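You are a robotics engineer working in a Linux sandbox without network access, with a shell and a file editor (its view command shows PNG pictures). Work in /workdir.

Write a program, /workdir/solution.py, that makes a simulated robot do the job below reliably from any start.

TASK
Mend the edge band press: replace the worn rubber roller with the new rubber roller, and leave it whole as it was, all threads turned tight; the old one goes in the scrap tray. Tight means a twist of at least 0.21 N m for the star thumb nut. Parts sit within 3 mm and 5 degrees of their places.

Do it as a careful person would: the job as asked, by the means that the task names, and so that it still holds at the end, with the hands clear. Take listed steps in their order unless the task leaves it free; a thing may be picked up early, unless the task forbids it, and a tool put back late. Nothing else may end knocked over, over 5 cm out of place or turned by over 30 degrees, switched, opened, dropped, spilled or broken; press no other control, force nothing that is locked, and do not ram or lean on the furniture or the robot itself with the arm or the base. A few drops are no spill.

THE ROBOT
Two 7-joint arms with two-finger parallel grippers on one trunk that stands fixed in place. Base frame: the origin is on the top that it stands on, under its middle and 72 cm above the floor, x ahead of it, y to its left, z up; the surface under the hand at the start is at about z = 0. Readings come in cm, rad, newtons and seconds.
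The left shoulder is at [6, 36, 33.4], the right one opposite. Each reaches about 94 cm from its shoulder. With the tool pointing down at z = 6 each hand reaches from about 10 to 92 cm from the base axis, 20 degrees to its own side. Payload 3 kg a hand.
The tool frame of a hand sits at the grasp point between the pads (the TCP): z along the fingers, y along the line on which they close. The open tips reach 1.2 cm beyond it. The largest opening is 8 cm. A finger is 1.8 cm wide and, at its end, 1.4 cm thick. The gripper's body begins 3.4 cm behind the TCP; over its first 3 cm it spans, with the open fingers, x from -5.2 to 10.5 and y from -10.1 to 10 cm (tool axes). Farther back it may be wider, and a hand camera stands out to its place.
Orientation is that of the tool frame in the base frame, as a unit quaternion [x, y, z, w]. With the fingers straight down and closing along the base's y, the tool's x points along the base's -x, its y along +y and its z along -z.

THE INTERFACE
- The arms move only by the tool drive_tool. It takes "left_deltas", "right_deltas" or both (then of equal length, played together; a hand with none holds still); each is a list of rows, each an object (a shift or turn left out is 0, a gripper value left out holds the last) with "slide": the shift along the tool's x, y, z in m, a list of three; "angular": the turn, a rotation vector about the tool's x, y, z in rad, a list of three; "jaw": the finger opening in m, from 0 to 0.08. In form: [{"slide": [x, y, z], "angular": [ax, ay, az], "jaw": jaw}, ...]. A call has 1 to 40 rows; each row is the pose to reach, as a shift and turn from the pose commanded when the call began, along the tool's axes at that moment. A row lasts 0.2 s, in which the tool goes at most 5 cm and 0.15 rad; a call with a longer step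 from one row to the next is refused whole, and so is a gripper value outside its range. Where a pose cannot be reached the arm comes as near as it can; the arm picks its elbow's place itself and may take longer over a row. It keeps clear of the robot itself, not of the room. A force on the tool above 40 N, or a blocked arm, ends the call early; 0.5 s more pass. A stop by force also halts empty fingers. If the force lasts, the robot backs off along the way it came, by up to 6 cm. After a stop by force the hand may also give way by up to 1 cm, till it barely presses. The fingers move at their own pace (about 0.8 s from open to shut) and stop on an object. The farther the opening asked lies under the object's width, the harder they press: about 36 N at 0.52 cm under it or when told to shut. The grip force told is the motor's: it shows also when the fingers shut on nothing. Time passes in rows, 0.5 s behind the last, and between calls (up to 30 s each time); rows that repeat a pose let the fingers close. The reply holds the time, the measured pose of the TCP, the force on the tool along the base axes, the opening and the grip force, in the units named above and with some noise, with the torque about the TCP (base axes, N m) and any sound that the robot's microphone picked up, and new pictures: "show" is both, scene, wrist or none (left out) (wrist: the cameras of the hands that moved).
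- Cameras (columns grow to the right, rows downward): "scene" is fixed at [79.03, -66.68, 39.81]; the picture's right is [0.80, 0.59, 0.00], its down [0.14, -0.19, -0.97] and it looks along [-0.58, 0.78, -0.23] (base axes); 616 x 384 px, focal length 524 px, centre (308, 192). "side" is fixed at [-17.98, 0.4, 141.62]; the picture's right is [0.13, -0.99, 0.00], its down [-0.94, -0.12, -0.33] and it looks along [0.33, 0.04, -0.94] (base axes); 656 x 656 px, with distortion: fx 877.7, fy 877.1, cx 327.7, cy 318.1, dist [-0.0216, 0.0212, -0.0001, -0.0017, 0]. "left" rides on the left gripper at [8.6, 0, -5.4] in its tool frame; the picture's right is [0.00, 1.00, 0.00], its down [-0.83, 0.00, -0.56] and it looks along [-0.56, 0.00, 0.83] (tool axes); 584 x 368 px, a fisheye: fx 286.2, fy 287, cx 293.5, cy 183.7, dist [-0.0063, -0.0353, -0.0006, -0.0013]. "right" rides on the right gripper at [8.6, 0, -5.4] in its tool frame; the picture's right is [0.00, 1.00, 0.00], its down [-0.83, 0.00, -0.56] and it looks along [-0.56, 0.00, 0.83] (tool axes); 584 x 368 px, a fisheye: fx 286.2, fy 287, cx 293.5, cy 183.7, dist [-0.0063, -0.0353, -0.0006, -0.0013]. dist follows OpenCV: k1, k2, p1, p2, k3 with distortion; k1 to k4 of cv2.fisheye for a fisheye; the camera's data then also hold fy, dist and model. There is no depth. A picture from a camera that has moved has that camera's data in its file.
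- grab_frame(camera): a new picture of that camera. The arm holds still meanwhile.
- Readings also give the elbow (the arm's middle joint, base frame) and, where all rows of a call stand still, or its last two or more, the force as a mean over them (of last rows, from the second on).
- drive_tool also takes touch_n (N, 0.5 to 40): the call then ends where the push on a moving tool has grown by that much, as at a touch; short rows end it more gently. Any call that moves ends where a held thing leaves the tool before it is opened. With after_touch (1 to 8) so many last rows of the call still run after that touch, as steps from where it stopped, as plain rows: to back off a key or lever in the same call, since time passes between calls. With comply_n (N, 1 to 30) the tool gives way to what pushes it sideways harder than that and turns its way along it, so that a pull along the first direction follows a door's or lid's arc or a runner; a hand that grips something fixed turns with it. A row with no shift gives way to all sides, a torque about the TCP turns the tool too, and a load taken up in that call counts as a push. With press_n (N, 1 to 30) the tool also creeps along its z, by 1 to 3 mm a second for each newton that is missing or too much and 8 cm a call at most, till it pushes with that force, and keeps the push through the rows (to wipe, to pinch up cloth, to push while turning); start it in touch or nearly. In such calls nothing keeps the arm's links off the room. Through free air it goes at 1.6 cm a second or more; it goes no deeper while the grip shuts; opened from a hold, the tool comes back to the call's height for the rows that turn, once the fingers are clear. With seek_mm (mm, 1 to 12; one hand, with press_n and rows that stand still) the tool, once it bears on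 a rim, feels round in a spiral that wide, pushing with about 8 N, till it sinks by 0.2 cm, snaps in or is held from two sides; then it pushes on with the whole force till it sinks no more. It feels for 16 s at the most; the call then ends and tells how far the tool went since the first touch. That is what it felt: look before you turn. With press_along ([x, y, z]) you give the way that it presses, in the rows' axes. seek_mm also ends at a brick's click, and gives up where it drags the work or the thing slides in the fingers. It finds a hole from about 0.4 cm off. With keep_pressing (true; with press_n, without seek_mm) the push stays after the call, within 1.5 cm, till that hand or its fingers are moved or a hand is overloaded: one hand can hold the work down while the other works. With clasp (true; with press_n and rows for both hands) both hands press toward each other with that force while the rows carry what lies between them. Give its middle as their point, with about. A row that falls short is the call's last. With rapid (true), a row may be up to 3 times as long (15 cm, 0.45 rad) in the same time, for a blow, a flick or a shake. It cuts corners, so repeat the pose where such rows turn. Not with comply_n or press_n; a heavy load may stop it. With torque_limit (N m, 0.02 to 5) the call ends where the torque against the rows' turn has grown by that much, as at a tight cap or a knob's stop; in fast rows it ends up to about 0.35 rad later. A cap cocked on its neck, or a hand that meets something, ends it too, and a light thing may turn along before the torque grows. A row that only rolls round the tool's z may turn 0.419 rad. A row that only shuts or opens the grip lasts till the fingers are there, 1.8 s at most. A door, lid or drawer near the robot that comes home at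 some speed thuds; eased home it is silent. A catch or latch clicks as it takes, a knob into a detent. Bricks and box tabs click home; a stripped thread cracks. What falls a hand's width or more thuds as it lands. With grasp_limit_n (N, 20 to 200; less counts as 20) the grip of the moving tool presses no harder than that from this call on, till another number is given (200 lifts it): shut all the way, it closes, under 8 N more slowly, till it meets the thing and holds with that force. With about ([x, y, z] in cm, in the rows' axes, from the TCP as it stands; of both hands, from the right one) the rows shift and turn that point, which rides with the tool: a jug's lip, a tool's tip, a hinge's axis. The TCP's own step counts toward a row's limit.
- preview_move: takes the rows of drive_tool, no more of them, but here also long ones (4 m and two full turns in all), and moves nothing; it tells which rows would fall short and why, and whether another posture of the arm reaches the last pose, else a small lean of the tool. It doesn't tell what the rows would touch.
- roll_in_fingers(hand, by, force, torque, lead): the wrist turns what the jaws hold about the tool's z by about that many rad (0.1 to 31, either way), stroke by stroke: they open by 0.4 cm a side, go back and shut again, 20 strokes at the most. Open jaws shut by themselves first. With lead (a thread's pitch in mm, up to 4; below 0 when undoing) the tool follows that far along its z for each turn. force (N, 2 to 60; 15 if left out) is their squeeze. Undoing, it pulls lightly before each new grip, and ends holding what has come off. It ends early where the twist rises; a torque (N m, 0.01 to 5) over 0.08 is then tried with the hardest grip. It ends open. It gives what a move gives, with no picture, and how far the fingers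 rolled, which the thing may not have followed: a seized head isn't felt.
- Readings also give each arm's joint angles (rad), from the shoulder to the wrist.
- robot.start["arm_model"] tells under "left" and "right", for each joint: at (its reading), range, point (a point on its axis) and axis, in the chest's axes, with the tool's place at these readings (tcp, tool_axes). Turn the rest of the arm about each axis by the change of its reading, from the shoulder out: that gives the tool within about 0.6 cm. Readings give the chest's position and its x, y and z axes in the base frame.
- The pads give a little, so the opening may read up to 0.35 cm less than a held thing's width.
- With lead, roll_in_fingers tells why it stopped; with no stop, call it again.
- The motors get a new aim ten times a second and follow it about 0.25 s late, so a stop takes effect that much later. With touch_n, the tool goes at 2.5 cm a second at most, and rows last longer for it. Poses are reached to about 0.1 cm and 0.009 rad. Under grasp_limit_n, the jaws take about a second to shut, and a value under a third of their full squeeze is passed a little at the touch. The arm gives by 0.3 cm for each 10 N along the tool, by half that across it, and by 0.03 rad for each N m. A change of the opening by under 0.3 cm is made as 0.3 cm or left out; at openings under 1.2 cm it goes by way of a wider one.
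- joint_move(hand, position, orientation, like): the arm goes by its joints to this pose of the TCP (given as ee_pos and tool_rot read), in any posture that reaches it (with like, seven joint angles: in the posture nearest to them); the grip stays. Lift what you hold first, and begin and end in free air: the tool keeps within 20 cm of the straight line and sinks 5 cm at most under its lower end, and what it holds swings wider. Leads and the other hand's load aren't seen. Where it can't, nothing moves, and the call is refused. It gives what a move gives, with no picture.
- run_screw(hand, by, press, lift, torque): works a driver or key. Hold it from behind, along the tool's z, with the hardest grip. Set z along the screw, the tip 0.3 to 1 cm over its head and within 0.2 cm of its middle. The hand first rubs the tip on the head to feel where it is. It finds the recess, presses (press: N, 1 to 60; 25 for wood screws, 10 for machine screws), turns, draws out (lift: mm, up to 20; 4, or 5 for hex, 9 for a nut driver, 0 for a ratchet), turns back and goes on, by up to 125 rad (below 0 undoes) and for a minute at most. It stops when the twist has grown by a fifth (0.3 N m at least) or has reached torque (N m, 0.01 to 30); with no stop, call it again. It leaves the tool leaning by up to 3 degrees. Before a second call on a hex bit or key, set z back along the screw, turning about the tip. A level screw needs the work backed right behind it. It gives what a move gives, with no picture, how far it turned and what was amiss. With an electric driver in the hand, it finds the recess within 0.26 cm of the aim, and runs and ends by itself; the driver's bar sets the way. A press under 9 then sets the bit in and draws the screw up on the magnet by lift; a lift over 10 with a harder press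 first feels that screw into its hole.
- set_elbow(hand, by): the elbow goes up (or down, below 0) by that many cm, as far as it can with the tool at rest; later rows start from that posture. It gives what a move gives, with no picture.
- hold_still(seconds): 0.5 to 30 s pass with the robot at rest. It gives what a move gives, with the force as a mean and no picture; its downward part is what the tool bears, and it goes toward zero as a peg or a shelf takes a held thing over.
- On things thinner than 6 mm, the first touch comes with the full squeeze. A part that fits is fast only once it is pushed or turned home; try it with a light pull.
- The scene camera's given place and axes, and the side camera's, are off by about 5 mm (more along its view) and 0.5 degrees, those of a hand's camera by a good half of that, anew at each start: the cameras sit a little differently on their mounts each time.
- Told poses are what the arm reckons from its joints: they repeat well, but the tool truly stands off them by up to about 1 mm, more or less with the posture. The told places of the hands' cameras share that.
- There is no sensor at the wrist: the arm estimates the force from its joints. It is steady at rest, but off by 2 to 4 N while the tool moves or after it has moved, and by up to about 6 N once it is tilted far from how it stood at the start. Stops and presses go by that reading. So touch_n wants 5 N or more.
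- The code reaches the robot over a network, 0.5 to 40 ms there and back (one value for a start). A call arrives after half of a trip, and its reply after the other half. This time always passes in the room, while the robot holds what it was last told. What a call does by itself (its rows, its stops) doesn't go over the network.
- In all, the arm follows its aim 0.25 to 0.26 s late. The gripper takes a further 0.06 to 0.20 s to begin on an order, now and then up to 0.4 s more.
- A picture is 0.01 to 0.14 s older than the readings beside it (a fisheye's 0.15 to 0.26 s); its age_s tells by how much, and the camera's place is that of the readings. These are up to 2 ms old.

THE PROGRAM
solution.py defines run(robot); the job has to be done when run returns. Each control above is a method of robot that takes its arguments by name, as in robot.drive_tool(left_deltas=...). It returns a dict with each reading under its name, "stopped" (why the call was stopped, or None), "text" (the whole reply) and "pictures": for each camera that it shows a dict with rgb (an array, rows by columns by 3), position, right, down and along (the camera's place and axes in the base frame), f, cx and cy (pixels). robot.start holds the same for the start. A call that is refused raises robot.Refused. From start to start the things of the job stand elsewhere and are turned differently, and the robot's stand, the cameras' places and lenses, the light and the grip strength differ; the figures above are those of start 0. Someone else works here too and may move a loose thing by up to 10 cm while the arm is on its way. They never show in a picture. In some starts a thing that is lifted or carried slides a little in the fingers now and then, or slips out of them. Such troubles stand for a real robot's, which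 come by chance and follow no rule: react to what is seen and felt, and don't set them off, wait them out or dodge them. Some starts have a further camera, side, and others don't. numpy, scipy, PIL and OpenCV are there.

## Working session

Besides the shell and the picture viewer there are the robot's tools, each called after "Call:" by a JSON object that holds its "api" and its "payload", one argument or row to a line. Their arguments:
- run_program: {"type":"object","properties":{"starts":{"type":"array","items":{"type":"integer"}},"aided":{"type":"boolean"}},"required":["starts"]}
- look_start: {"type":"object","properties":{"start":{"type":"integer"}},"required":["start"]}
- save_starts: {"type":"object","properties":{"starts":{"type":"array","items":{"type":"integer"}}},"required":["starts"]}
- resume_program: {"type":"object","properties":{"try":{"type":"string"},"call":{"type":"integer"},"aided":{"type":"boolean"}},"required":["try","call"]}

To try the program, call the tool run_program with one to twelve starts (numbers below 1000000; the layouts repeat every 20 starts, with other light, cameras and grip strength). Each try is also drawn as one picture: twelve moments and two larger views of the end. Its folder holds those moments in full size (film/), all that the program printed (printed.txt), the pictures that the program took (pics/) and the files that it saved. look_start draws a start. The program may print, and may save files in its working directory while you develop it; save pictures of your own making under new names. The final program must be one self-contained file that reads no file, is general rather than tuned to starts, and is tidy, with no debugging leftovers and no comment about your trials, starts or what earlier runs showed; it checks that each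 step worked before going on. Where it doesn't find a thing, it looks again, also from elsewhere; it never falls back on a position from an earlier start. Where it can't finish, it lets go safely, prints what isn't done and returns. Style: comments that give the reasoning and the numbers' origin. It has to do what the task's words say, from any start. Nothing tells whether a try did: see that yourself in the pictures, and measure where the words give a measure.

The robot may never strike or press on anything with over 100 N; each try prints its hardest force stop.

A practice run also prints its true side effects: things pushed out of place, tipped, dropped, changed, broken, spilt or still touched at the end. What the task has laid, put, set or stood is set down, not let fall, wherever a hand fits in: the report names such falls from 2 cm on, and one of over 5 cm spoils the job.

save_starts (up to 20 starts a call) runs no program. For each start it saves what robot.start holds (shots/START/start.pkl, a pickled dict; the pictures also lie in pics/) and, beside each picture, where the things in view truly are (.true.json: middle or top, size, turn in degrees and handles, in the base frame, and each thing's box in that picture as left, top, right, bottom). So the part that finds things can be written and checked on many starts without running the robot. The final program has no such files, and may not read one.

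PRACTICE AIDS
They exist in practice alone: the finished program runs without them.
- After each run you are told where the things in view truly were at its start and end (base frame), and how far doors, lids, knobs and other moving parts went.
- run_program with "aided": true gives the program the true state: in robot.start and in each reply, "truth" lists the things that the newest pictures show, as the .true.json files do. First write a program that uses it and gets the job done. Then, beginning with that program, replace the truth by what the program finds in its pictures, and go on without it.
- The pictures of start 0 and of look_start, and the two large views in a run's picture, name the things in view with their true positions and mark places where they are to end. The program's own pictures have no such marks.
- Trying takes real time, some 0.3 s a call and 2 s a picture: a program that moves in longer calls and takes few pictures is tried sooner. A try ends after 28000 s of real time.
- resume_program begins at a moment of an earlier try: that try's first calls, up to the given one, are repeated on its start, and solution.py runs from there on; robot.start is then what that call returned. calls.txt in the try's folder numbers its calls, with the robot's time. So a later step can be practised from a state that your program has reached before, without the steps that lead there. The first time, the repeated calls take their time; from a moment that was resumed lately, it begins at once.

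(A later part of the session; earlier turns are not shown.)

```bash
cd /workdir; cat src/a_geometry.py src/b_vision.py
```

```text
"""Replace the worn rubber roller of the edge band press.

The press is a stack on two studs and three pins: two star nuts, the finger
guard, two spacer sleeves, the yoke, the brass collar and the roller.  The
right hand takes the stack apart, lays the parts on the board, swaps the
roller and builds the stack up again.  The left hand serves the places that lie
too near the right shoulder.  All places come from the hand cameras.

Lengths are in cm and angles in degrees, in the robot's base frame, unless a
comment says otherwise.  The sizes of the press and its board were measured in
the hand cameras' pictures, those of the hand likewise and by touch.
"""
import copy
import functools
import itertools

import cv2
import numpy as np
from scipy.ndimage import map_coordinates
from scipy.optimize import least_squares
from scipy.spatial import ConvexHull
from scipy.spatial.transform import Rotation

UP = np.array([0.0, 0.0, 1.0])
BOARD = 1.8       # top of the wooden board
BASE = 3.8        # top of the press's green base
STUD = 9.8        # the studs stand this far to either side of the middle pin
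PITCH = 0.125     # of the studs' thread
ENGAGED = 0.76    # length of thread in a tight nut, which makes 6.1 turns
FINGERTIP = 1.24  # the fingertips reach this far beyond the TCP
SLIDE = 1.2       # a held part may slide this far down in the fingers, unnoticed
# At the board the hand can tilt from -30 (the camera nearly touches) to 50 (its other side does).
TILTS = (0, -10, 10, -20, 20, -30, 30, 40, 50)


class Stuck(Exception):
    """A step cannot be finished; the text says which and why."""


class Mishap(Exception):
    """Something went otherwise than planned; the step can be tried again."""


class Slip(Mishap):
    """A part has left the fingers; last_seen is the part as it was held."""

    def __init__(self, arm, last_seen):
        super().__init__(f'the {last_seen.name} slipped out of the fingers')
        self.arm, self.last_seen = arm, last_seen


# ---------------------------------------------------------------- geometry

def turn(axis, angle):
    return Rotation.from_euler(axis, angle, degrees=True).as_matrix()


def spin(vector):
    """The rotation matrix of a rotation vector in rad."""
    return Rotation.from_rotvec(vector).as_matrix()


def spin_between(start, end):
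    """The rotation vector (rad, in the axes of start) from start to end."""
    return Rotation.from_matrix(start.T @ end).as_rotvec()


def down(yaw, tilt=0.0):
    """Fingers down, the camera looking towards yaw; tilt > 0 raises the camera."""
    return turn('z', yaw) @ np.diag([-1.0, 1.0, -1.0]) @ turn('y', tilt)


def heading(rot):
    """The yaw of a frame, read from its y axis, which a tilt leaves alone."""
    return np.degrees(np.arctan2(-rot[0, 1], rot[1, 1]))


def bearing(vector):
    """The yaw towards which a vector points."""
    return np.degrees(np.arctan2(vector[1], vector[0]))


def wrap(angle):
    return (angle + 180) % 360 - 180


def length(vector):
    return float(np.linalg.norm(vector))


def count_like(poses, pos, rot, distance, angle):
    """How many of the poses lie within a distance and an angle (rad) of this one."""
    return sum(length(place - pos) < distance and length(spin_between(turned, rot)) < angle
               for place, turned in poses)


def along_ring(corners, spacing):
    """Points at about this spacing round a closed polygon, none on a corner."""
    points = []
    for a, b in zip(corners, np.roll(corners, -1, axis=0)):
        count = max(1, round(length(b - a) / spacing))
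        points.append(a + np.outer((np.arange(count) + 0.5) / count, b - a))
    return np.vstack(points)


def circle(radius, x=0.0, y=0.0, z=0.0):
    angles = np.arange(24) * np.pi / 12
    return np.c_[x + radius * np.cos(angles), y + radius * np.sin(angles), np.full(24, z)]


def swept(points, shift):
    """The points at every cm or so of a shift."""
    return np.vstack([points + step for step in np.linspace(0 * shift, shift, int(length(shift)) + 2)])


class Solid:
    """A box (size x, y, z) or a cylinder about its z (size diameter, height)."""

    def __init__(self, size, pos=(0, 0, 0), rot=np.eye(3), colours=()):
        self.round = len(size) == 2
        self.half = np.array([size[0], *size] if self.round else size, float) / 2
        self.pos, self.rot, self.colours = np.array(pos, float), rot, colours

    def at(self, pos, rot=None):
        other = copy.copy(self)
        other.pos, other.rot = np.array(pos, float), self.rot if rot is None else rot
        return other

    def shown(self):
        """The piece of it that has its colours."""
        return self

    def pieces(self):
        """The convex pieces that make it up."""
        return [self]

    def world(self, points):
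        return self.pos + np.asarray(points) @ self.rot.T

    def local(self, points):
        return (np.asarray(points) - self.pos) @ self.rot

    def corners(self):
        if self.round:
            radius, _, z = self.half
            return self.world(np.vstack([circle(radius, z=z), circle(radius, z=-z)]))
        return self.world(self.half * list(itertools.product((-1, 1), repeat=3)))

    def cloud(self):
        """Points through the solid, closer together than a stud with its margin is wide."""
        axes = [np.linspace(-h, h, int(2 * h / 0.9) + 2) for h in self.half]
        points = np.stack(np.meshgrid(*axes), -1).reshape(-1, 3)
        if self.round:
            points = points[np.hypot(*points[:, :2].T) <= self.half[0]]
        return np.vstack([self.world(points), self.corners()])

    def outline(self, eye):
        """Points on the silhouette, counter-clockwise as seen from an eye above."""
        corners = self.corners()
        rays = corners - eye
        hull = ConvexHull(rays[:, :2] / np.maximum(-rays[:, 2:], 0.1))
        return along_ring(corners[hull.vertices], 0.4)

    def top(self, x, y):
        """The height of the upper face over these places, 0 beside the solid."""
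        faces = ConvexHull(self.corners()).equations
        rise = np.where(np.abs(faces[:, 2]) < 1e-6, 1e-6, faces[:, 2])
        z = -(faces[:, 3] + x[..., None] * faces[:, 0] + y[..., None] * faces[:, 1]) / rise
        upper, lower = z[..., rise > 0].min(-1), z[..., rise < 0].max(-1)
        return np.where(upper >= lower, upper, 0)


class Part(Solid):
    """A loose thing.  Its x is the width that the fingers span, its z points up.

    seat is its middle in the frame of the press, and spot the place in that frame near
    which it is laid by.  grip is the height of the TCP over its underside, and marks are
    dark shapes on its top (stripes or holes).  ledges are the heights over its seat at
    which a long part meets the tip or the shoulder of a peg.
    """
    EITHER_WAY_UP = True
    HIDDEN_BY = ()  # its own colours that may cover the piece which is looked for
    APART = 70      # two views that differ by this much in yaw tell how it lies
    # Each lean at which it rests, from how far off it safely falls back to that, and the cost.
    # A cylinder as high as it is wide topples from 45 on; on its side it needs one more go.
    LEANS = ((0, 31, 0), (90, 31, 10), (180, 31, 4))

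    def __init__(self, name, size, colours, seat=None, spot=None, grip=None, marks=(), ledges=()):
        super().__init__(size, colours=colours)
        self.name, self.seat, self.spot, self.grip, self.marks = name, seat, spot, grip, marks
        self.width, self.ledges = size[0], ledges
        # seated: on its studs or pin.  level: upright on a flat surface.  askew: in any
        # other pose, or known only roughly.  unknown: in the hand, or yet to be found.
        self.state = 'unknown'
        self.seen_from = None    # the yaw of the look that last measured it
        self.overturned = False  # the guard with its stripes down; its pose is kept upright

    def put(self, pose, state):
        self.pos, self.rot, self.state = pose.pos, pose.rot, state

    def lean(self):
        return np.degrees(np.arccos(np.clip(self.rot[2, 2], -1, 1)))

    def flipped(self):
        """The other way up, with the same silhouette."""
        other = self.at(self.pos, self.rot @ turn('y', 180))
        return other.at(self.pos + self.shown().pos - other.shown().pos)

    def credit(self, view):
        """What speaks for this pose besides its outline, in shares of that."""
        return 0.0

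    def rests(self, yaw):
        """The ways it may lie on a flat surface: its turn and the height of its middle."""
        ways = [(turn('z', yaw), self.half[2])]
        if self.round:
            ways += [(turn('z', a) @ turn('y', 90), self.half[0]) for a in (0, 45, 90, 135)]
        return ways

    def rightings(self, axis):
        """The tilts at which to let go of a round part with this axis in the tool frame.

        Returns (cost, tilt), the best first.
        """
        options = []
        for tilt in TILTS:
            lean = np.degrees(np.arccos(np.clip(down(0, tilt)[2] @ axis, -1, 1)))
            options += [(cost + abs(lean - rest) / 15 + abs(tilt) / 100, tilt)
                        for rest, safe, cost in self.LEANS if abs(lean - rest) < safe]
        return sorted(options)

    def settled(self, terrain):
        """The part as it comes to rest when it is let go like this."""
        axis = self.rot[:, 2]
        if not self.round:
            rot = turn('z', heading(self.rot))
        elif abs(axis[2]) > 0.7:
            rot = np.eye(3) if axis[2] > 0 or self.EITHER_WAY_UP else turn('y', 180)
        else:
            rot = turn('z', bearing(axis)) @ turn('y', 90)
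        height = self.half[2] if abs(rot[2, 2]) > 0.5 else self.half[0]
        return self.at(np.r_[self.pos[:2], terrain.height(self.pos) + height], rot)

    def span(self, rot):
        """What the fingers span with the hand turned so: its width, or else end to end."""
        return 2 * self.half[2] if abs(self.rot[:, 2] @ rot[:, 1]) > 0.7 else self.width

    def holds(self):
        """Poses of the hand that grip the part: (cost, position, turn, room to go higher)."""
        top_grip = self.world([0, 0, self.grip - self.half[2]])
        # The pads must cover 0.38 of its side at the least.
        room = 2 * self.half[2] + FINGERTIP - 0.38 - self.grip
        if not self.round:
            return [(abs(off), top_grip + off * self.rot[:, 1], self.rot @ down(yaw), room)
                    for yaw in (90, -90) for off in (0, -2.5, 2.5)]
        if self.lean() < 12:
            # Beside something high there may be room only for a hand that leans away.
            tilts = (0,) if self.state == 'seated' else (0, -20, 20, -30, 30, 40)
            return [(abs(tilt) / 5, top_grip, down(yaw, tilt), room)
                    for yaw in range(0, 360, 10) for tilt in tilts]
        # It lies or leans: close across its axis, tilted so that it can be stood up.  If it
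        # lies against something, its ends may be all that is free.  The fingertips must pass
        # the widest place of a round side by 0.3; a side that stands upright needs less.
        axis = self.rot[:, 2]
        if self.lean() > 168:
            turns, room = range(0, 360, 20), 1.1
        else:
            turns, room = (0, 180, 90, 270) if abs(axis[2]) < 0.25 else (0, 180), 0.95
        rots = [down(bearing(axis) + more, tilt) for more in turns for tilt in TILTS]
        costs = [self.rightings(axis @ rot)[0][0] + 2 * abs(axis @ rot[:, 1]) for rot in rots]
        return [(cost, self.shown().pos, rot, room) for cost, rot in zip(costs, rots)]


class Nut(Part):
    EITHER_WAY_UP = False
    HIDDEN_BY = ('black',)
    APART = 170  # from the side that it leans towards, it looks upright
    # It topples off its narrow hub from 31 on, and off its wide star only from 68 on.
    LEANS = ((0, 21, 0), (47, 26, 10), (90, 21, 10), (180, 70, 20))
    STROKES = 9
    strokes = STROKES  # of the wrist that it takes to get it off

    def shown(self):
        """Only the star is red; the hub under it is black.  The lobes' hull is 3.1 across."""
        return Solid((3.1, 1.1), self.world([0, 0, 0.5]), self.rot, self.colours)

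    def credit(self, view):
        """The hub should show black where the star does not hide it.

        A leaning nut may look much like an upright one, so that must fit better than by chance.
        """
        whole = view.cover([Solid((1.6, 1.0), self.world([0, 0, -0.55]), self.rot).outline(view.eye)])
        star_in_front = self.rot[:, 2] @ (view.eye - self.pos) > 0
        hub = whole & ~(view.cover([self.shown().outline(view.eye)]) & star_in_front)
        votes = (view.coloured(self.HIDDEN_BY)[hub] - 0.5).sum() / max(whole.sum(), 1)
        return 0.5 * votes - 0.02 * (20 < self.lean() < 70)

    def rests(self, yaw):
        """It can also lean on its hub and two lobes, or lie on the lobes alone."""
        sides = [(turn('z', yaw) @ turn('y', lean), height)
                 for yaw in range(0, 360, 45) for lean, height in ((47, 1.3), (90, 1.5))]
        return [(np.eye(3), self.half[2]), (turn('y', 180), self.half[2]), *sides]


class Sleeve(Part):
    def credit(self, view):
        """Its outline is much the same however it lies, but its bore is darker than its end."""
        bore, end = (np.median(view.light(self.world(circle(radius, z=self.half[2]))))
                     for radius in (0.15, 0.7))
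        sight = view.eye - self.pos
        return 0.15 * (bore < end - 0.4 and self.rot[:, 2] @ sight > 0.6 * length(sight))


class Tray(Part):
    def pieces(self):
        x, y, z = 2 * self.half
        walls = [((0.6, y, z), (side * (x - 0.6) / 2, 0, 0)) for side in (-1, 1)]
        walls += [((x, 0.6, z), (0, side * (y - 0.6) / 2, 0)) for side in (-1, 1)]
        floor = ((x, y, 0.4), (0, 0, 0.2 - z / 2))
        return [Solid(size, self.world(pos), self.rot) for size, pos in (*walls, floor)]

    def contains(self, part):
        return bool(np.all(np.abs(self.local(part.pos)) < self.half + (-1, -1, 0.2)))

    def rests(self, yaw):
        """It is nearly square, so its blob does not tell which way it is turned."""
        return [(turn('z', yaw + more), self.half[2]) for more in (0, 45, 90, 135)]


def guard_stripes():
    """The guard's six slanted stripes, counter-clockwise."""
    corners = np.array([(-1, -1), (1, -1), (1, 1), (-1, 1)]) * (2.0, 0.483)
    return [np.array([(x, y + (k - 2.5) * 2.25 - 0.3125 * x, 0.25) for x, y in corners])
            for k in range(6)]


def press_fixtures():
    """What stays on the board, in the frame of the press: x ahead, y along the yoke."""
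    bright, shaded = ('steel',), ('steel', 'black')
    solids = [Solid((35, 86, BOARD), (9, 0, BOARD / 2)),
              Solid((11, 25, BASE), (-0.5, 0, BASE / 2)),
              Solid((3.2, 24.4, 0.1), (-4.2, 0, BASE), colours=('steel', 'red')),  # FEED plate
              Solid((0.8, 6.7), (0, 0, 7.15), colours=bright),                     # middle pin
              Solid((1.0, 2.0), (-3, -19.5, 2.8), colours=('brown',)),             # peg
< truncated lines 345-366 >
...)),
    Solid((2.6, 3.0, 2.6), (9.2, 0, -6.5), turn('y', -34)),
    Solid((6, 2, 1), (5, 0, -8.2), turn('y', -20)), Solid((10, 10), (0, 0, -16)))])


@functools.cache
def hand_cloud(opening):
    """The hand with its fingers, which are 1.4 thick at the end and spread above."""
    fingers = [Solid(size, (0, side * (opening / 2 + out), z)).cloud() for side in (-1, 1)
               for size, out, z in (((1.8, 1.4, 1.8), 0.7, FINGERTIP - 0.9),
                                    ((2.0, 2.4, 2.8), 1.5, -2.0))]
    return np.vstack([HAND, *fingers])


class Terrain:
    """The height of the highest thing over each place, with all things widened by a margin.

    The hand always comes from above, so this tells how low it may go anywhere.
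    """
    CELL = 0.2
    ORIGIN = np.array([-10.0, -80.0])
    SHAPE = (450, 850)

    def __init__(self, solids):
        self.heights = {0: np.zeros(self.SHAPE, np.float32)}
        for solid in solids:
            corners = solid.corners()
            (i0, i1), (j0, j1) = self.cells(np.array([corners.min(0), corners.max(0)]))
            i, j = np.mgrid[i0:i1 + 1, j0:j1 + 1]
            top = solid.top(self.ORIGIN[0] + i * self.CELL, self.ORIGIN[1] + j * self.CELL)
            self.heights[0][i, j] = np.maximum(self.heights[0][i, j], top)

    def cells(self, points):
        index = np.rint((points[..., :2] - self.ORIGIN) / self.CELL).astype(int)
        index = np.clip(index, 0, np.array(self.SHAPE) - 1)
        return index[..., 0], index[..., 1]

    def height(self, points, margin=0):
        """A margin below 0 makes the things narrower."""
        if margin not in self.heights:
            size = 2 * round(abs(margin) / self.CELL) + 1
            disc = cv2.getStructuringElement(cv2.MORPH_ELLIPSE, (size, size))
            self.heights[margin] = (cv2.dilate if margin > 0 else cv2.erode)(self.heights[0], disc)
        return self.heights[margin][self.cells(points)]

    def clearance(self, points, margin=0):
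        """How far the points could sink together before one touches."""
        return float((points[:, 2] - self.height(points, margin)).min())


# ------------------------------------------------------------------ vision

# Colours as log(R/G), log(B/G) and log(G), each less the wood's, so that the light and
# the camera's colour cast drop out.  Brightness counts little, since shadows change it.
COLOURS = {'wood': [(0, 0, 0), (0.04, -0.04, -0.7)],
           'red': [(0.6, 0.22, -0.4), (1.0, 0.15, -0.9)],
           'orange': [(0.66, -0.55, -0.5)],
           'yellow': [(0.1, -1.25, 0), (0.16, -0.8, -0.6), (-0.1, -0.4, 0.6), (-0.24, 0, 0.7)],
           'green': [(-0.75, 0.05, -0.6), (-0.5, 0, -0.8)],
           'blue': [(-0.5, 0.7, -0.6)],
           'brown': [(0.3, 0.05, -1.3)],
           'steel': [(-0.14, 0.24, -0.1), (-0.2, 0.32, 0.6)],
           'black': [(-0.1, 0.22, -1.2), (-0.1, 0.22, -2.0), (0.04, -0.02, -1.8)]}
COLOUR_WEIGHTS = np.array([1, 1, 0.3], np.float32)
FINGER_ROW = 248  # the fingers show below this row of a hand camera's picture


class View:
    """A picture of a hand camera, with the correction of that camera's mount."""

    def __init__(self, picture, mount):
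        self.picture = picture
        self.rgb = picture['rgb'].astype(np.float32)
        logs = np.log(cv2.GaussianBlur(self.rgb, (0, 0), 0.7) + 4)
        red, green, blue = cv2.split(logs)
        self.tint = cv2.merge([red - green, blue - green, green])
        self.wood = None  # the wood's tint in this picture
        self.yaw = None   # of the hand
        self.coloured = functools.cache(self.coloured)
        self.correct(mount)

    def correct(self, mount):
        """mount: the camera's shift (cm) and turn (rad) in its own axes."""
        told = np.array([self.picture[axis] for axis in ('right', 'down', 'along')])
        self.eye = self.picture['position'] + mount[:3] @ told
        self.axes = spin(mount[3:]) @ told

    def bend(self, angle):
        """The fisheye's image radius, in focal lengths, at an angle off its axis."""
        return angle * np.polyval([*self.picture['dist'][::-1], 1], angle ** 2)

    def project(self, points):
        seen = (np.asarray(points) - self.eye) @ self.axes.T
        radius = np.linalg.norm(seen[..., :2], axis=-1, keepdims=True) + 1e-9
        flat = seen[..., :2] / radius * self.bend(np.arctan2(radius, seen[..., 2:]))
        lens = self.picture
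        return flat * (lens['f'], lens['fy']) + (lens['cx'], lens['cy'])

    def rays(self, pixels):
        lens = self.picture
        flat = (np.asarray(pixels) - (lens['cx'], lens['cy'])) / (lens['f'], lens['fy'])
        radius = np.linalg.norm(flat, axis=-1, keepdims=True) + 1e-9
        angles = np.linspace(0, 1.4, 200)
        angle = np.interp(radius, self.bend(angles), angles)
        return np.concatenate([flat / radius * np.sin(angle), np.cos(angle)], -1) @ self.axes

    def on_plane(self, pixels, z):
        rays = self.rays(pixels)
        return self.eye + rays * (self.eye[2] - z) / np.maximum(-rays[..., 2:], 1e-3)

    def inside(self, pixels):
        """Which pixels lie above the fingers and within the fisheye's circle."""
        off_axis = np.hypot(pixels[..., 0] - self.picture['cx'], pixels[..., 1] - self.picture['cy'])
        return (pixels[..., 1] > 2) & (pixels[..., 1] < FINGER_ROW) & (off_axis < 280)

    def pixels(self):
        return np.dstack(np.mgrid[:self.rgb.shape[0], :self.rgb.shape[1]][::-1])

    def light(self, points):
        """The logarithm of the brightness at these points."""
        return sample(self.tint[..., 2], self.project(points))[..., 0]

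    def coloured(self, colours):
        """The mask of the pixels that are nearer to these colours than to any other."""
        nearest = {True: np.inf, False: np.inf}
        for name, shades in COLOURS.items():
            for shade in shades:
                away = (((self.tint - np.float32(self.wood + shade)) * COLOUR_WEIGHTS) ** 2).sum(-1)
                nearest[name in colours] = np.minimum(nearest[name in colours], away)
        return nearest[True] < nearest[False]

    def cover(self, rings):
        """The mask of the pixels within these closed rings of points."""
        mask = np.zeros(self.rgb.shape[:2], np.uint8)
        for ring in rings:
            cv2.fillPoly(mask, [np.rint(self.project(ring) * 16).astype(np.int32)], 1, shift=4)
        return mask > 0

    def shows(self, solid):
        """The share of a solid's silhouette that has the solid's colours."""
        drawn = self.cover([solid.shown().outline(self.eye)]) & self.inside(self.pixels())
        return self.coloured(solid.colours)[drawn].mean() if drawn.any() else 0.0

    def edges(self, ring, reach):
        """Find a colour step within reach (pixels) across a ring, at each of its points.

        Returns where the steps lie, the ring's outward normals, and the colours on the
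        inner and outer side.  A step lies where the two colours are mixed half and half.
        """
        pixels = self.project(ring)
        tangents = np.roll(pixels, -1, 0) - np.roll(pixels, 1, 0)
        normals = tangents[:, ::-1] * (-1, 1) / np.linalg.norm(tangents, axis=1, keepdims=True)
        offsets = np.linspace(-reach, reach, 21)
        profile = sample(self.rgb, pixels[:, None] + normals[:, None] * offsets[:, None])
        inner, outer = profile[:, :3].mean(1), profile[:, -3:].mean(1)
        step = (inner - outer)[:, None]
        share = ((profile - outer[:, None]) * step).sum(-1) / ((step ** 2).sum(-1) + 1e-6)
        shift = (np.clip(share, 0, 1).sum(1) - 10.5) * reach / 10
        return pixels + normals * shift[:, None], normals, inner, outer


def sample(image, pixels):
    where = [pixels[..., 1], pixels[..., 0]]
    return np.stack([map_coordinates(plane, where, float, order=1, mode='nearest')
                     for plane in cv2.split(image)], -1)


class Blob:
    """A patch of a part's colours in a view.  Pixels in blind tell nothing about the part."""

    def __init__(self, view, patch, blind):
        self.view, self.blind = view, blind
        # The hull closes bores, stripes and the notches of the star.
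        hull = cv2.convexHull(cv2.findNonZero(patch.astype(np.uint8)))
        self.mask = cv2.fillConvexPoly(np.zeros(blind.shape, np.uint8), hull, 1)
        self.points = np.argwhere(self.mask)[:, ::-1]
        self.middle = self.points.mean(0)

    def rim_distance(self):
        """Each pixel's distance from the rim of the patch, below 0 within it."""
        outside, within = (cv2.distanceTransform(m, cv2.DIST_L2, cv2.DIST_MASK_PRECISE)
                           for m in (1 - self.mask, self.mask))
        return np.where(self.mask, 0.5 - within, outside - 0.5)

    def dark_share(self):
        """The share of the patch that is about half as bright as most of it, or darker."""
        light = self.view.tint[(self.mask > 0) & ~self.blind, 2]
        return (light < np.median(light) - 0.6).mean()

    def overlap(self, part):
        """Intersection over union of the patch and the part's silhouette, with the part's credit."""
        drawn, seen = self.view.cover([part.shown().outline(self.view.eye)]), self.mask > 0
        either = ((drawn | seen) & ~self.blind).sum()
        share = (drawn & seen & ~self.blind).sum() / max(either, 0.3 * drawn.sum(), 1)
        return share + part.credit(self.view)


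def nudged(part, change):
    """The part shifted and turned by (x, y, turn about z[, z, turn about x, about y])."""
    x, y, yaw, z, roll, pitch = np.r_[change, np.zeros(6 - len(change))]
    return part.at(part.pos + (x, y, z), spin([roll, pitch, yaw]) @ part.rot)


def fit_outline(part, blobs, freedoms):
    """Move the part till its silhouette lies on the rims of the blobs."""
    distances = [blob.rim_distance() for blob in blobs]
    for _ in range(4):
        rings = []
        for blob in blobs:
            ring = part.shown().outline(blob.view.eye)
            near_blind = cv2.dilate(blob.blind.astype(np.uint8), np.ones((5, 5)))
            rings.append(part.local(ring[sample(near_blind, blob.view.project(ring))[:, 0] == 0]))

        def misses(change):
            moved = nudged(part, change[1:])
            rims = [sample(distance, blob.view.project(moved.world(ring)))[:, 0] - change[0]
                    for blob, ring, distance in zip(blobs, rings, distances)]
            # change[0] swells the silhouette, as blur does; what is not seen stays as it is.
            return np.concatenate([*rims, 2 * change[:1], 0.5 * change[1:]])

        part = nudged(part, solve(misses, 1 + freedoms)[1:])
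    return part


def solve(misses, unknowns):
    """Least squares from zero on, in which misses of over a pixel or so count less."""
    return least_squares(misses, np.zeros(unknowns), loss='soft_l1', f_scale=0.7, x_scale='jac',
                         max_nfev=25).x


def mark_edges(part, view, reach):
    """The edges of the part's dark marks: points in its own frame, their pixels and normals."""
    found = []
    for mark in part.marks:
        ring = along_ring(mark, 0.3)
        pixels, normals, inner, outer = view.edges(part.world(ring), reach)
        good = view.inside(pixels) & (inner.sum(1) < 0.75 * outer.sum(1))
        found.append((ring[good], pixels[good], normals[good]))
    return [np.vstack(items) for items in zip(*found)]


def edge_misses(part, view, edges):
    points, pixels, normals = edges
    return ((view.project(part.world(points)) - pixels) * normals).sum(1)


def fit_marks(part, view, freedoms=3):
    """Refine the place of a level part by its marks, to a fraction of a pixel."""
    cores = np.vstack([0.9 * along_ring(mark, 0.3) + 0.1 * mark.mean(0) for mark in part.marks])
    steps = np.arange(-1.0, 1.01, 0.1)
    shifts = np.array([(x, y, 0) for x in steps for y in steps])
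    part = part.at(part.pos + shifts[view.light(part.world(cores) + shifts[:, None]).mean(1).argmin()])
    scale = view.picture['f'] / length(part.pos - view.eye)  # pixels to the cm
    for reach in (0.35, 0.25, 0.15, 0.15):
        edges = mark_edges(part, view, max(3, reach * scale))
        part = nudged(part, solve(
            lambda change: np.r_[edge_misses(nudged(part, change), view, edges), change], freedoms))
    return part


def calibrate(guard, views):
    """Fit the camera's mount and the guard's place to its stripes, seen from several places.

    The told mount is off by some 3 mm, and the yoke has only 0.7 mm of play.  An error of
    the mount moves with the hand and the guard does not, which tells them apart.
    Returns the mount, the guard, and the median miss in pixels.
    """
    # Each view first finds the stripes by itself, wherever the wrong mount puts them.
    edges = [mark_edges(fit_marks(guard, view, 6), view, 3) for view in views]

    def misses(change):
        for view in views:
            view.correct(change[:6])
        moved = nudged(guard, change[6:])
        return np.concatenate([*(edge_misses(moved, *pair) for pair in zip(views, edges)), change])

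    best = solve(misses, 9)
    return best[:6], nudged(guard, best[6:]), float(np.median(np.abs(misses(best))))


def plate_colours(press, view, blur):
    """The colours on and round the FEED plate, which shows whatever is taken off the press."""
    x, y = np.meshgrid(np.arange(-7, -2.5, 0.15), np.arange(-13.5, 13.6, 0.15))
    grid = np.c_[x.ravel(), y.ravel(), np.full(x.size, BASE)]
    hues = cv2.GaussianBlur(view.tint[..., :2], (0, 0), blur)
    return lambda change: 10 * sample(hues, view.project(nudged(press, change).world(grid))).ravel()


def follow_press(press, view, first_press, first_view):
    """Where the press stands now, given a view of it from where it stood at first."""
    for blur in (5, 1):
        first = plate_colours(first_press, first_view, blur)([])
        now = plate_colours(press, view, blur)
        press = nudged(press, solve(lambda change: now(change) - first, 3))
    return press


def crossing(blobs):
    """Where the sight lines to two blobs pass each other, and how far apart they are there."""
    eyes = [blob.view.eye for blob in blobs]
    rays = [blob.view.rays(blob.middle) for blob in blobs]
    ranges = np.linalg.lstsq(np.c_[rays[0], -rays[1]], eyes[1] - eyes[0], rcond=None)[0]
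    a, b = (eye + ray * far for eye, ray, far in zip(eyes, rays, ranges))
    return (a + b) / 2, length(a - b)


def rough_pose(part, blob, z):
    """The part put level on a blob, its middle at height z and its longer side along the blob's."""
    points = blob.view.on_plane(blob.points[::3], z)
    if part.round:
        return part.at(points.mean(0), np.eye(3))
    x, y = np.linalg.eigh(np.cov(points[:, :2].T))[1][:, -1]
    # Of the two ways round take the one nearer to how it lay before.
    before = heading(part.rot)
    yaw = before + wrap(2 * (np.degrees(np.arctan2(-x, y)) - before)) / 2
    return part.at(points.mean(0), turn('z', yaw))
```

```bash
cd /workdir; ls runs/029_start97; grep -n -i "stop" runs/029_start97/log.txt | cut -c1-200 | head -20; head -5 runs/029_start97/log.txt | cut -c1-200; cat dev/hook.py
```

```text
calls.txt
film
film.png
log.txt
pics
printed.txt
solution.py
v0010.pkl
v0014.pkl
v0018.pkl
v0022.pkl
v0026.pkl
v0030.pkl
v0034.pkl
v0038.pkl
v0042.pkl
v0046.pkl
v0077.pkl
v0108.pkl
v0128.pkl
v0148.pkl
v0167.pkl
v0187.pkl
v0201.pkl
v0205.pkl
v0209.pkl
v0229.pkl
v0239.pkl
v0243.pkl
v0276.pkl
v0286.pkl
v0312.pkl
v0316.pkl
v0327.pkl
v0331.pkl
v0335.pkl
v0355.pkl
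v0359.pkl
v0363.pkl
v0383.pkl
v0387.pkl
v0391.pkl
v0407.pkl
v0411.pkl
v0415.pkl
v0419.pkl
v0444.pkl
v0448.pkl
v0452.pkl
v0473.pkl
v0477.pkl
v0481.pkl
v0502.pkl
v0506.pkl
v0510.pkl
v0533.pkl
v0537.pkl
v0541.pkl
v0573.pkl
v0577.pkl
v0581.pkl
v0614.pkl
v0624.pkl
v0628.pkl
v0638.pkl
STEP 0 t0 survey
2 t1 drive l 2  [57.59, 23.51, 38.0] yaw -0.11 z(-0.000 -0.002) F [-0.1, -1.4, -2.5] gap 8.0 q [0.147, 0.23] el [11, 34, 66]  
4 t3 drive l 8  [55.96, 35.96, 53.98] yaw -0.11 z(-0.000 -0.002) F [1.1, -0.5, -1.8] gap 8.0 q [0.045, 0.003] el [9, 36, 66]  
5 t5 joint l 0  [55.97, 36.02, 54.06] yaw -0.11 z(0.000 0.000) F [0.6, -1.5, -0.8] gap 8.0 q [0.67, 0.089] el [9, 39, 66] (None, None) 
7 t8 drive r 13  [32.99, -2.0, 36.04] yaw -0.06 z(-0.422 -0.003) F [1.9, -0.7, -0.8] gap 8.0 q [0.393, 0.642] el [7, -33, 66]  


# ===================== development hook (not part of the final program)
import pickle as _pk, time as _time, traceback as _tb, builtins as _bi
_LOG = open('log.txt', 'w')
def _log(*a): _bi.print(*a, file=_LOG, flush=True)
_said = []
def print(*a):
    _log('SAY', *a); _said.append(' '.join(map(str, a)))
_NAMES = {'star nut': 'star thumb nut', 'yoke': 'roller yoke', 'worn roller': 'worn rubber roller', 'new roller': 'new rubber roller'}
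class _Proxy:
    def __init__(s, r): s.r, s.start, s.Refused, s.n, s.truth, s.t = r, r.start, r.Refused, 0, None, 0
    def __getattr__(s, name):
        def f(**k):
            s.n += 1
            try: r = getattr(s.r, name)(**k)
            except s.r.Refused as e:
                _log(s.n, name, 'REFUSED', e); raise
            s.text = r['text']
            h = k.get('hand') or ('left' if 'left_deltas' in k else 'right')
            if name == 'grab_frame':
                s.truth = r.get('truth'); _log(s.n, 'pic', k['camera'])
            elif name == 'hold_still': pass
            elif name == 'preview_move':
                if 'short' in r['text']: _log(s.n, 'preview', r['text'].split('(', 1)[1][:110])
            else:
                s.t = r['time']; R = Rotation.from_quat(r[h + '_tool_rot']).as_matrix()
                rows = k.get(h + '_deltas', [])
                _log(s.n, 't%.0f' % s.t, name[:5], h[0], len(rows), 'T' if 'touch_n' in k else '', r[h + '_ee_pos'], 'yaw %.2f z(%.3f %.3f)' % (heading(R), R[0, 2], R[1, 2]),
                     'F', r[h + '_force'], 'gap', r[h + '_finger_gap'], 'q', r[h + '_joint angles'][::6], 'el', [round(x) for x in r[h + '_elbow']], (r['stopped'] or '')[-150:-45].split('hand): ')[-1][:60] if name == 'drive_tool' else (r['stopped'], r.get('fingers rolled')), r.get('heard') or '')
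            return r
        return f
def _true(px, part, near=None):
    c = [t for t in px.truth or [] if t['name'] == _NAMES.get(part.name, part.name) and 'centre' in t]
    return min(c, key=lambda t: length(np.array(t['centre']) - (part.pos if near is None else near)), default=None)
def _wrap(cls, name, after):
    old = getattr(cls, name)
    def new(self, *a, **k):
        r = old(self, *a, **k); after(self, r, *a); return r
    setattr(cls, name, new)
_run = run
def run(robot):
    px = _Proxy(robot); J = []
    def keep(job, view, arm, *a):
        if view is None: return _log('NOVIEW', np.round(a[0], 1), round(heading(a[1])))
        _pk.dump((px.n, arm.side, view.picture, arm.mount, view.wood, None if job.press is None else (job.press.pos, job.press.rot),
                  [(p.pos, p.rot, p.state) for p in job.things], px.truth), open('v%04d.pkl' % px.n, 'wb'))
    _wrap(Workplace, 'view_from', keep)
    def ex(job, r, part):
        t = _true(px, part)
        _log('EXAM', part.name, r, part.state, np.round(part.pos, 2), 'lean %.0f yaw %.2f' % (part.lean(), heading(part.rot)), t and ('TRUE', t['centre'], t['tilt'], t['yaw'], 'err', np.round(part.pos - t['centre'], 2)))
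    _wrap(Workplace, 'examine', ex)
    _wrap(Workplace, 'set_press', lambda job, r, p: _log('PRESS', np.round(p.pos[:2], 3), round(heading(p.rot), 3), np.round(job.right.mount[:3], 2), np.round(np.degrees(job.right.mount[3:]), 2)))
    _wrap(Workplace, 'best_pose', lambda job, r, *a: _log('BEST', round(r[0], 2), r[2]))
    old = Job.persist; oldr = Job.recover
    def recover(job, m):
        if 'short' in str(m) or 'stopped' in str(m): _log('TEXT', px.text[:900].replace('\n', ' | '))
        return oldr(job, m)
    Job.recover = recover
    def persist(job, step, *a):
        _log('STEP', px.n, 't%.0f' % px.t, step.__name__, *[p.name for p in a]); J[:] = [job]
        return old(job, step, *a)
    Job.persist = persist
    def inhand(job, tag):
        for arm in (job.right, job.left):
            if arm.load and 'truth' in robot.start:
                px.grab_frame(camera=arm.side); c = arm.carried(); t = _true(px, arm.part, c.pos)
                if t: _log('INHAND', tag, arm.part.name, np.round((np.array(t['centre']) - c.pos) @ arm.rot, 2), 'tilt', t['tilt'])
    _wrap(Job, 'lower_onto_pegs', lambda job, r, pos, *a: _log('LOWER', job.right.part.name, r, np.round(job.right.pos - pos, 2)))
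    _wrap(Workplace, 'feel_yoke', lambda job, r: _log('FEELYOKE', r, job.yoke.state, np.round(job.yoke.pos, 2), round(job.yoke.lean())))
    def before(name):
        old = getattr(Job, name)
        def new(job, *a, **k):
            if name == 'release': inhand(job, name)
            return old(job, *a, **k)
        setattr(Job, name, new)
    before('release')
    _wrap(Job, 'drag_out', lambda job, r, p: _log('DRAGGED', p.name, np.round(p.pos, 1), r))
    _wrap(Job, 'hand_over', lambda job, r, a: _log('HANDED', r.side))
    _wrap(Arm, 'seek', lambda arm, r: _log('SEEK', arm.pos))
    job_inhand[:] = [inhand]
    if '_extra' in globals(): _extra(px, J)
    try: _run(px)
    except Exception:
        _log(_tb.format_exc()); _bi.print(_tb.format_exc()[-700:])
    _bi.print(len(_said), 'messages; last:', _said[-1][:150] if _said else '')
job_inhand = []
```

```bash
cd /workdir; sed -n 340,368p src/a_geometry.py; cat src/c_arm.py
```

```text
    solids = [Solid((35, 86, BOARD), (9, 0, BOARD / 2)),
              Solid((11, 25, BASE), (-0.5, 0, BASE / 2)),
              Solid((3.2, 24.4, 0.1), (-4.2, 0, BASE), colours=('steel', 'red')),  # FEED plate
              Solid((0.8, 6.7), (0, 0, 7.15), colours=bright),                     # middle pin
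              Solid((1.0, 2.0), (-3, -19.5, 2.8), colours=('brown',)),             # peg
              Solid((1.5, 12, 2.0), (13, 27, 2.8), colours=('brown',)),            # row of pegs
              Solid((15, 14, 1.2), (1, 28, 2.4), colours=('brown',)),              # two battens
              Solid((33, 90, 0.4), (36.5, 0, 13.1), turn('y', -54))]               # leaflets
    for side in (-1, 1):
        solids += [Solid((4.4, 5.6), (0, 5 * side, 6.6), colours=shaded),          # steel roller
                   Solid((0.8, 1.1), (0, 5 * side, 9.95), colours=bright),         # its pin
                   Solid((1.6, 5.6), (0, STUD * side, 6.6), colours=shaded),       # post
                   Solid((0.8, 4.4), (0, STUD * side, 11.6), colours=bright)]      # stud
    return solids


# The robot's own fixed parts: the camera pole with its clamp, and the feet of both arms.
TALL, CEILING = 100, 60  # too high to be passed over, and the highest that a path may go
ROBOT = [Solid((6, TALL), (0, 0, TALL / 2)), Solid((15, 13), (0, 0, 6.5), colours=('steel', 'black')),
         *(Solid((10, TALL), (6, y, TALL / 2)) for y in (-36, 36)),
         *(Solid((17, 14), (6, y, 7), colours=('steel', 'black')) for y in (-36, 36))]

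# The hand without its fingers, in the tool frame: palm, side box, camera with stalk, wrist.
# It is taken 0.25 lower than it is, for safety.
CAMERA = np.array([8.6, 0, -5.4])
HAND = (0, 0, 0.25) + np.vstack([solid.cloud() for solid in (
    Solid((4.2, 20.2, 7.6), (0, 0, -7.2)), Solid((3.2, 3.6, 6), (-3.6, 0, -7.4)),
    Solid((2.6, 3.0, 2.6), (9.2, 0, -6.5), turn('y', -34)),
    Solid((6, 2, 1), (5, 0, -8.2), turn('y', -20)), Solid((10, 10), (0, 0, -16)))])
# -------------------------------------------------------------------- arms

class Arm:
    """One arm: its readings, its moves, and the part that it holds."""
    REACH = (30, 77)     # from the shoulder, with the fingers down near the board
    WRIST = (-3.2, 1.5)  # rad; nearer to the last joint's stops the elbow swings aside
    TOUCH = 9            # N; the force reading wanders by up to 6 N on the move

    def __init__(self, robot, side):
        self.robot, self.side, self.reading = robot, side, robot.start
        self.sign = 1 if side == 'right' else -1  # the left arm is the right one's mirror image
        self.shoulder = np.array([6.0, -36.0 * self.sign])
        self.facing = np.array([42, -18.0 * self.sign, 36])  # where it waits for a hand-over
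        self.parked = False
        self.mount, self.wood = np.zeros(6), None
        self.opening = 8.0
        self.part = None  # the part that it holds, or held last
        self.load = None  # a copy of the held part, placed in the tool frame

    def read(self, name):
        return self.reading[f'{self.side}_{name}']

    @property
    def pos(self):
        return np.array(self.read('ee_pos'), float)

    @property
    def rot(self):
        return Rotation.from_quat(self.read('tool_rot')).as_matrix()

    @property
    def wrist(self):
        return self.read('joint angles')[6]

    @property
    def droop(self):
        """How much lower than reckoned the held part may hang, if it was taken askew."""
        return 1.5 if self.load.state == 'askew' else 0.0

    def carried(self, pos=None, rot=None):
        """The held part as it is now, or as it would be with the hand at this pose."""
        pos, rot = self.pos if pos is None else pos, self.rot if rot is None else rot
        return self.load.at(pos + rot @ self.load.pos, rot @ self.load.rot)

    # -- what the arm can do

    def bearing(self, pos):
        return bearing(pos[:2] - self.shoulder)

    def wrist_at(self, pos, rot):
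        """The last joint's angle (rad) at a pose: it makes up the bearing less the yaw."""
        middle = np.degrees(np.mean(self.WRIST))
        return np.radians(middle + wrap(self.sign * (self.bearing(pos) - heading(rot)) - middle))

    def yaw_at(self, pos, wrist):
        return self.bearing(pos) - self.sign * np.degrees(wrist)

    def near(self, pos):
        return self.REACH[0] <= length(pos[:2] - self.shoulder) <= self.REACH[1]

    def reaches(self, pos, rot):
        return self.near(pos) and self.WRIST[0] < self.wrist_at(pos, rot) < self.WRIST[1] + 0.1

    def swing(self, pos, rot):
        """The change of yaw to a pose, the way round that the last joint allows."""
        # An elbow that has swung aside may have taken the hand beyond the usual range.
        now = self.wrist + np.radians(wrap(np.degrees(self.wrist_at(self.pos, self.rot) - self.wrist)))
        return self.yaw_at(pos, self.wrist_at(pos, rot)) - self.yaw_at(self.pos, now)

    def can_follow(self, poses):
        rows = self.rows(self.thinned(poses, 6, 0.4))
        rows = rows[::-(len(rows) // 40 + 1)][::-1]  # 40 at the most, with the last among them
        return 'short' not in self.robot.preview_move(**{f'{self.side}_deltas': rows})['text']

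    # -- moves

    def call(self, control, **arguments):
        """Give an order.  Returns why it was stopped, or an empty text."""
        try:
            self.reading = getattr(self.robot, control)(**arguments)
        except self.robot.Refused as reason:
            raise Mishap(f'the {self.side} arm refused an order ({reason})') from reason
        return self.reading['stopped'] or ''

    def drive(self, rows, **options):
        stop = self.call('drive_tool', **{f'{self.side}_deltas': rows}, **options)
        if self.load and ('left the tool' in stop or not self.grips()):
            part, self.load = self.carried(), None
            raise Slip(self, part)
        return stop

    def grips(self):
        """Empty fingers close to the opening asked; a part keeps them 0.45 or more above it."""
        return self.read('finger_gap') > self.opening + 0.25

    def thinned(self, poses, step, angle):
        """Poses along a path from here, no farther apart than step (cm) and angle (rad)."""
        path = [(self.pos, self.rot), *poses]
        turns = [spin_between(a[1], b[1]) for a, b in zip(path, path[1:])]
        efforts = [max(length(b[0] - a[0]) / step, length(t) / angle, 1e-6)
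                   for a, b, t in zip(path, path[1:], turns)]
        ends = np.cumsum(efforts)
        result = []
        for at in np.linspace(0, ends[-1], int(ends[-1]) + 2)[1:]:
            k = min(np.searchsorted(ends, at), len(ends) - 1)
            share = 1 - (ends[k] - at) / efforts[k]
            (start, rot), (end, _) = path[k], path[k + 1]
            result.append((start + share * (end - start), rot @ spin(share * turns[k])))
        return result

    def rows(self, poses):
        """Rows count from the measured pose, so each call also makes up the last one's miss."""
        rows, last = [], np.zeros(3)
        for pos, rot in poses:
            vector = spin_between(self.rot, rot)
            # Beyond half a turn, go on the same way round.
            beyond = vector * (1 - 2 * np.pi / max(length(vector), 1e-9))
            last = min(vector, beyond, key=lambda option: length(option - last))
            rows.append({'slide': ((pos - self.pos) @ self.rot / 100).tolist(),
                         'angular': last.tolist()})
        return rows

    def follow(self, poses, step):
        """Go along a path through free air; a row lasts 0.2 s and may turn 0.15 rad."""
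        poses = self.thinned(poses, step, 0.13)
        poses.append(poses[-1])
        for first in range(0, len(poses), 40):
            if self.drive(self.rows(poses[first:first + 40])):
                raise Mishap(f'the {self.side} hand was stopped on its way')
        pos, rot = poses[-1]
        if length(pos - self.pos) > 0.8 or length(spin_between(self.rot, rot)) > 0.08:
            raise Mishap(f'the {self.side} hand fell short of its aim')

    def feel(self, pos, rot=None, step=0.3, force=TOUCH):
        """Go straight to a pose, slowly; True if a touch ended the move."""
        poses = self.thinned([(pos, self.rot if rot is None else rot)], step, 0.05)
        return any(self.drive(self.rows(poses[first:first + 40]), touch_n=force)
                   for first in range(0, len(poses), 40))

    def feel_to(self, z, expected=None, step=0.3, force=TOUCH):
        """Go straight up or down to height z; True if something is in the way.

        The force reading now and then feigns a touch, so one that comes unexpected
        counts only if the hand stops at the same height again.
        """
        aim, rot, last = np.r_[self.pos[:2], z], self.rot, np.inf
        while self.feel(aim, rot, step, force):
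            height = self.pos[2]
            if abs(height - last) < 0.15 or (expected is not None and abs(height - expected) < 0.2):
                return True
            last, step = height, min(step, 0.2)
        return False

    def land(self, z):
        """Sink till something bears, which should be at height z; the last of it at half speed."""
        return self.feel_to(z + 0.35) or self.feel_to(z - 0.45, z, 0.15)

    def rock_down(self, pos, rot):
        """Sink 3 mm from a pose while sweeping 2 mm to all sides of it.

        That brings each hole of a long part over its peg before the part tilts much:
        with one end caught it turns in the fingers under 2 N, which is too little to feel.
        """
        corners = [(0, 0), (0, 1), (0, -1), (0.6, -1), (0.6, 1), (-0.6, 1), (-0.6, -1),
                   (0, -1), (0, 1), (0, -0.6), (0, 0)]
        depths = np.linspace(0, 0.3, len(corners))
        path = [(pos + rot @ (0.2 * x, 0.2 * y, depth), rot) for (x, y), depth in zip(corners, depths)]
        self.drive(self.rows(self.thinned(path, 0.08, 0.05)[:40]))

    def seek(self):
        """Let the arm's own spiral search find the peg that the held part rests on."""
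        self.drive([{}] * 2, press_n=self.TOUCH, seek_mm=4)

    def set_jaws(self, opening):
        self.opening = min(opening, 8.0)
        self.drive([{'jaw': self.opening / 100}] * 2)

    def let_go(self, opening):
        self.load = None
        self.set_jaws(opening)

    def take_posture(self, pos, rot, joints=None):
        """Go to a pose by the joints; unless told otherwise, with the elbow straight up."""
        # On the way the hand may swing 20 cm aside and sink by 5, and the press is 15 high.
        if self.pos[2] < 24:
            raise Mishap(f'the {self.side} hand is too low for a move by the joints')
        if joints is None:
            joints = list(self.read('joint angles'))
            joints[::2] = self.sign * np.radians(self.bearing(pos)), 0, 0, self.wrist_at(pos, rot)
        self.call('joint_move', hand=self.side, position=pos.tolist(),
                  orientation=Rotation.from_matrix(rot).as_quat().tolist(), like=list(joints))

    def twist(self):
        """How far (rad) the arm is from having its elbow straight up.

        Turning nuts swings the elbow aside bit by bit, and a tilt may flip the wrist.
        """
        joints = self.read('joint angles')
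        aside = joints[0] - self.sign * np.radians(self.bearing(self.pos))
        return max(abs(aside), abs(joints[4]) / 2)

    def unwind(self):
        if self.twist() > 0.35:
            self.take_posture(self.pos, self.rot)

    def rise(self, terrain):
        """Go where there is room to unwind: straight up, unless the other shoulder is over it."""
        above, rot = np.r_[self.pos[:2], max(self.pos[2], 38)], down(heading(self.rot))
        if not any(self.travel(pos, rot, terrain) for pos in (above, np.array([36.0, 0, 38]))):
            # A joint is at its stop, so the hand cannot keep its pose; it feels its way up.
            self.feel(above, step=0.5)
            self.take_posture(above, rot)
        self.unwind()

    def high_pose(self, yaw):
        return np.r_[self.shoulder, 54] + 50 * turn('z', yaw)[:, 0], down(yaw)

    def park(self, terrain):
        """Make room for the other arm, straight ahead: there are shelves to the right.

        The shoulder is wide along its second axis, so the joints (worked out from the
        arm's model) turn its narrow side to the board.
        """
        if not self.parked:
            self.rise(terrain)
            self.travel(*self.high_pose(0), terrain)
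            self.take_posture(*self.high_pose(0), (0.7, -0.21, -0.61, 1.72, -0.12, 1.59, 0.1))
            self.parked = True

    def unpark(self):
        if self.parked:
            self.take_posture(*self.high_pose(45 * self.sign))
            self.parked = False

    def face_other(self, terrain):
        """Hold the hand level, pointing at the other arm, high enough to clear the press.

        On the way there by rows the elbow would sink to the bench, so the last of it goes by
        the joints, which are worked out from the arm's model.
        """
        if not self.parked and not self.travel(self.facing, down(90 * self.sign), terrain):
            raise Mishap(f'the {self.side} hand finds no way to the other')
        self.take_posture(self.facing, down(90 * self.sign, -90), (0, -0.3, 0, 2.7, 1.6, 1.6, -2.4))
        self.parked = False

    def face_down(self):
        if self.rot[2, 2] > -0.5:
            self.follow([(np.r_[self.pos[0], self.facing[1], self.pos[2]], self.rot)], 2.0)
            self.take_posture(self.facing, down(90 * self.sign))

    def look(self):
        # The picture is up to 0.26 s older than the pose told with it.
        self.call('hold_still', seconds=0.5)
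        picture = self.robot.grab_frame(camera=self.side)['pictures'][self.side]
        return View(picture, self.mount)

    def route(self, pos, rot, terrain, via):
        """A path to a pose, or to the lowest free place over it.

        Seen from above it is straight, or leads through via, where the hand then turns.
        A load goes no higher than it must, so that it comes to no harm should it slip out.
        """
        cloud = hand_cloud(self.load.width if self.load else self.opening)
        margin, gap = (1.2, SLIDE + 0.7 + self.droop) if self.load else (1.8, 1.5)
        if self.load:
            cloud = np.vstack([cloud, self.load.cloud()])
        swing = self.swing(pos, rot)
        lean = spin_between(self.rot, turn('z', -swing) @ rot)
        # Each corner is a place and the share of the turn that is done there.
        corners = [np.r_[self.pos, 0], np.r_[pos, 1]]
        if via is not None:
            corners[1:1] = np.r_[via, 0], np.r_[via, 1]
        steps = (0.8, 0.8, 0.8, 1 / max(abs(swing) / 5, length(lean) / 0.08, 1))
        points = np.vstack([np.linspace(a, b, int(length((b - a) / steps)) + 2)
                            for a, b in zip(corners, corners[1:])])
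        places = points[:, :3]
        rots = [turn('z', swing * share) @ self.rot @ spin(lean * share) for share in points[:, 3]]
        need = np.array([place[2] + gap - terrain.clearance(place + cloud @ turned.T, margin)
                         for place, turned in zip(places, rots)])
        end = np.r_[pos[:2], max(pos[2], need[-1])]
        need = np.max([need, np.r_[need[1:], need[-1]], np.r_[need[0], need[:-1]]], axis=0)
        kept = [0, -1] if self.load else slice(None)
        need[kept] = np.maximum(need, places[:, 2])[kept]
        # Rise once and sink once, rather than dip between two things.
        places[:, 2] = np.minimum(np.maximum.accumulate(need), np.maximum.accumulate(need[::-1])[::-1])
        return [*zip(places, rots), (end, rot)]

    def travel(self, pos, rot, terrain):
        """Go to a pose, or as near over it as is free.  False if the arm finds no way."""
        clear_of_robot = np.array([36, np.clip(pos[1], -12, 12), max(pos[2], self.pos[2])])
        for via in (None, self.pos, pos, clear_of_robot):
            path = self.route(pos, rot, terrain, via)
            if max(place[2] for place, _ in path) < CEILING and self.can_follow([*path, (pos, rot)]):
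                self.follow(path, 1.5 if self.load else 3.0)
                return True
        return False

    def stroke(self, angle, regrip=None, **options):
        """Turn a nut by angle (rad, clockwise).

        regrip is (opening, advance): first loosen the fingers so far, follow the nut along
        its thread by so much, and turn back to the far end of the wrist's range.
        """
        def roll(start, end, advance):
            count = int(abs(end - start) / 0.41) + 1  # a pure roll may be 0.419 rad a row
            return [{'angular': [0, 0, start + (end - start) * k / count],
                     'slide': [0, 0, advance / 100]} for k in range(1, count + 1)]

        rows, back, advance = [], 0.0, 0.0
        if regrip:
            loose, advance = regrip
            back = self.sign * (self.stroke_start(angle) - self.wrist)
            rows = [{'jaw': loose / 100}, *roll(0, 0, advance), *roll(0, back, advance)]
            rows += [rows[-1], dict(rows[-1], jaw=self.opening / 100)]
        return self.drive(rows + roll(back, back + angle, advance), **options)

    def stroke_start(self, angle):
        return self.WRIST[0] if angle * self.sign > 0 else self.WRIST[1]
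```

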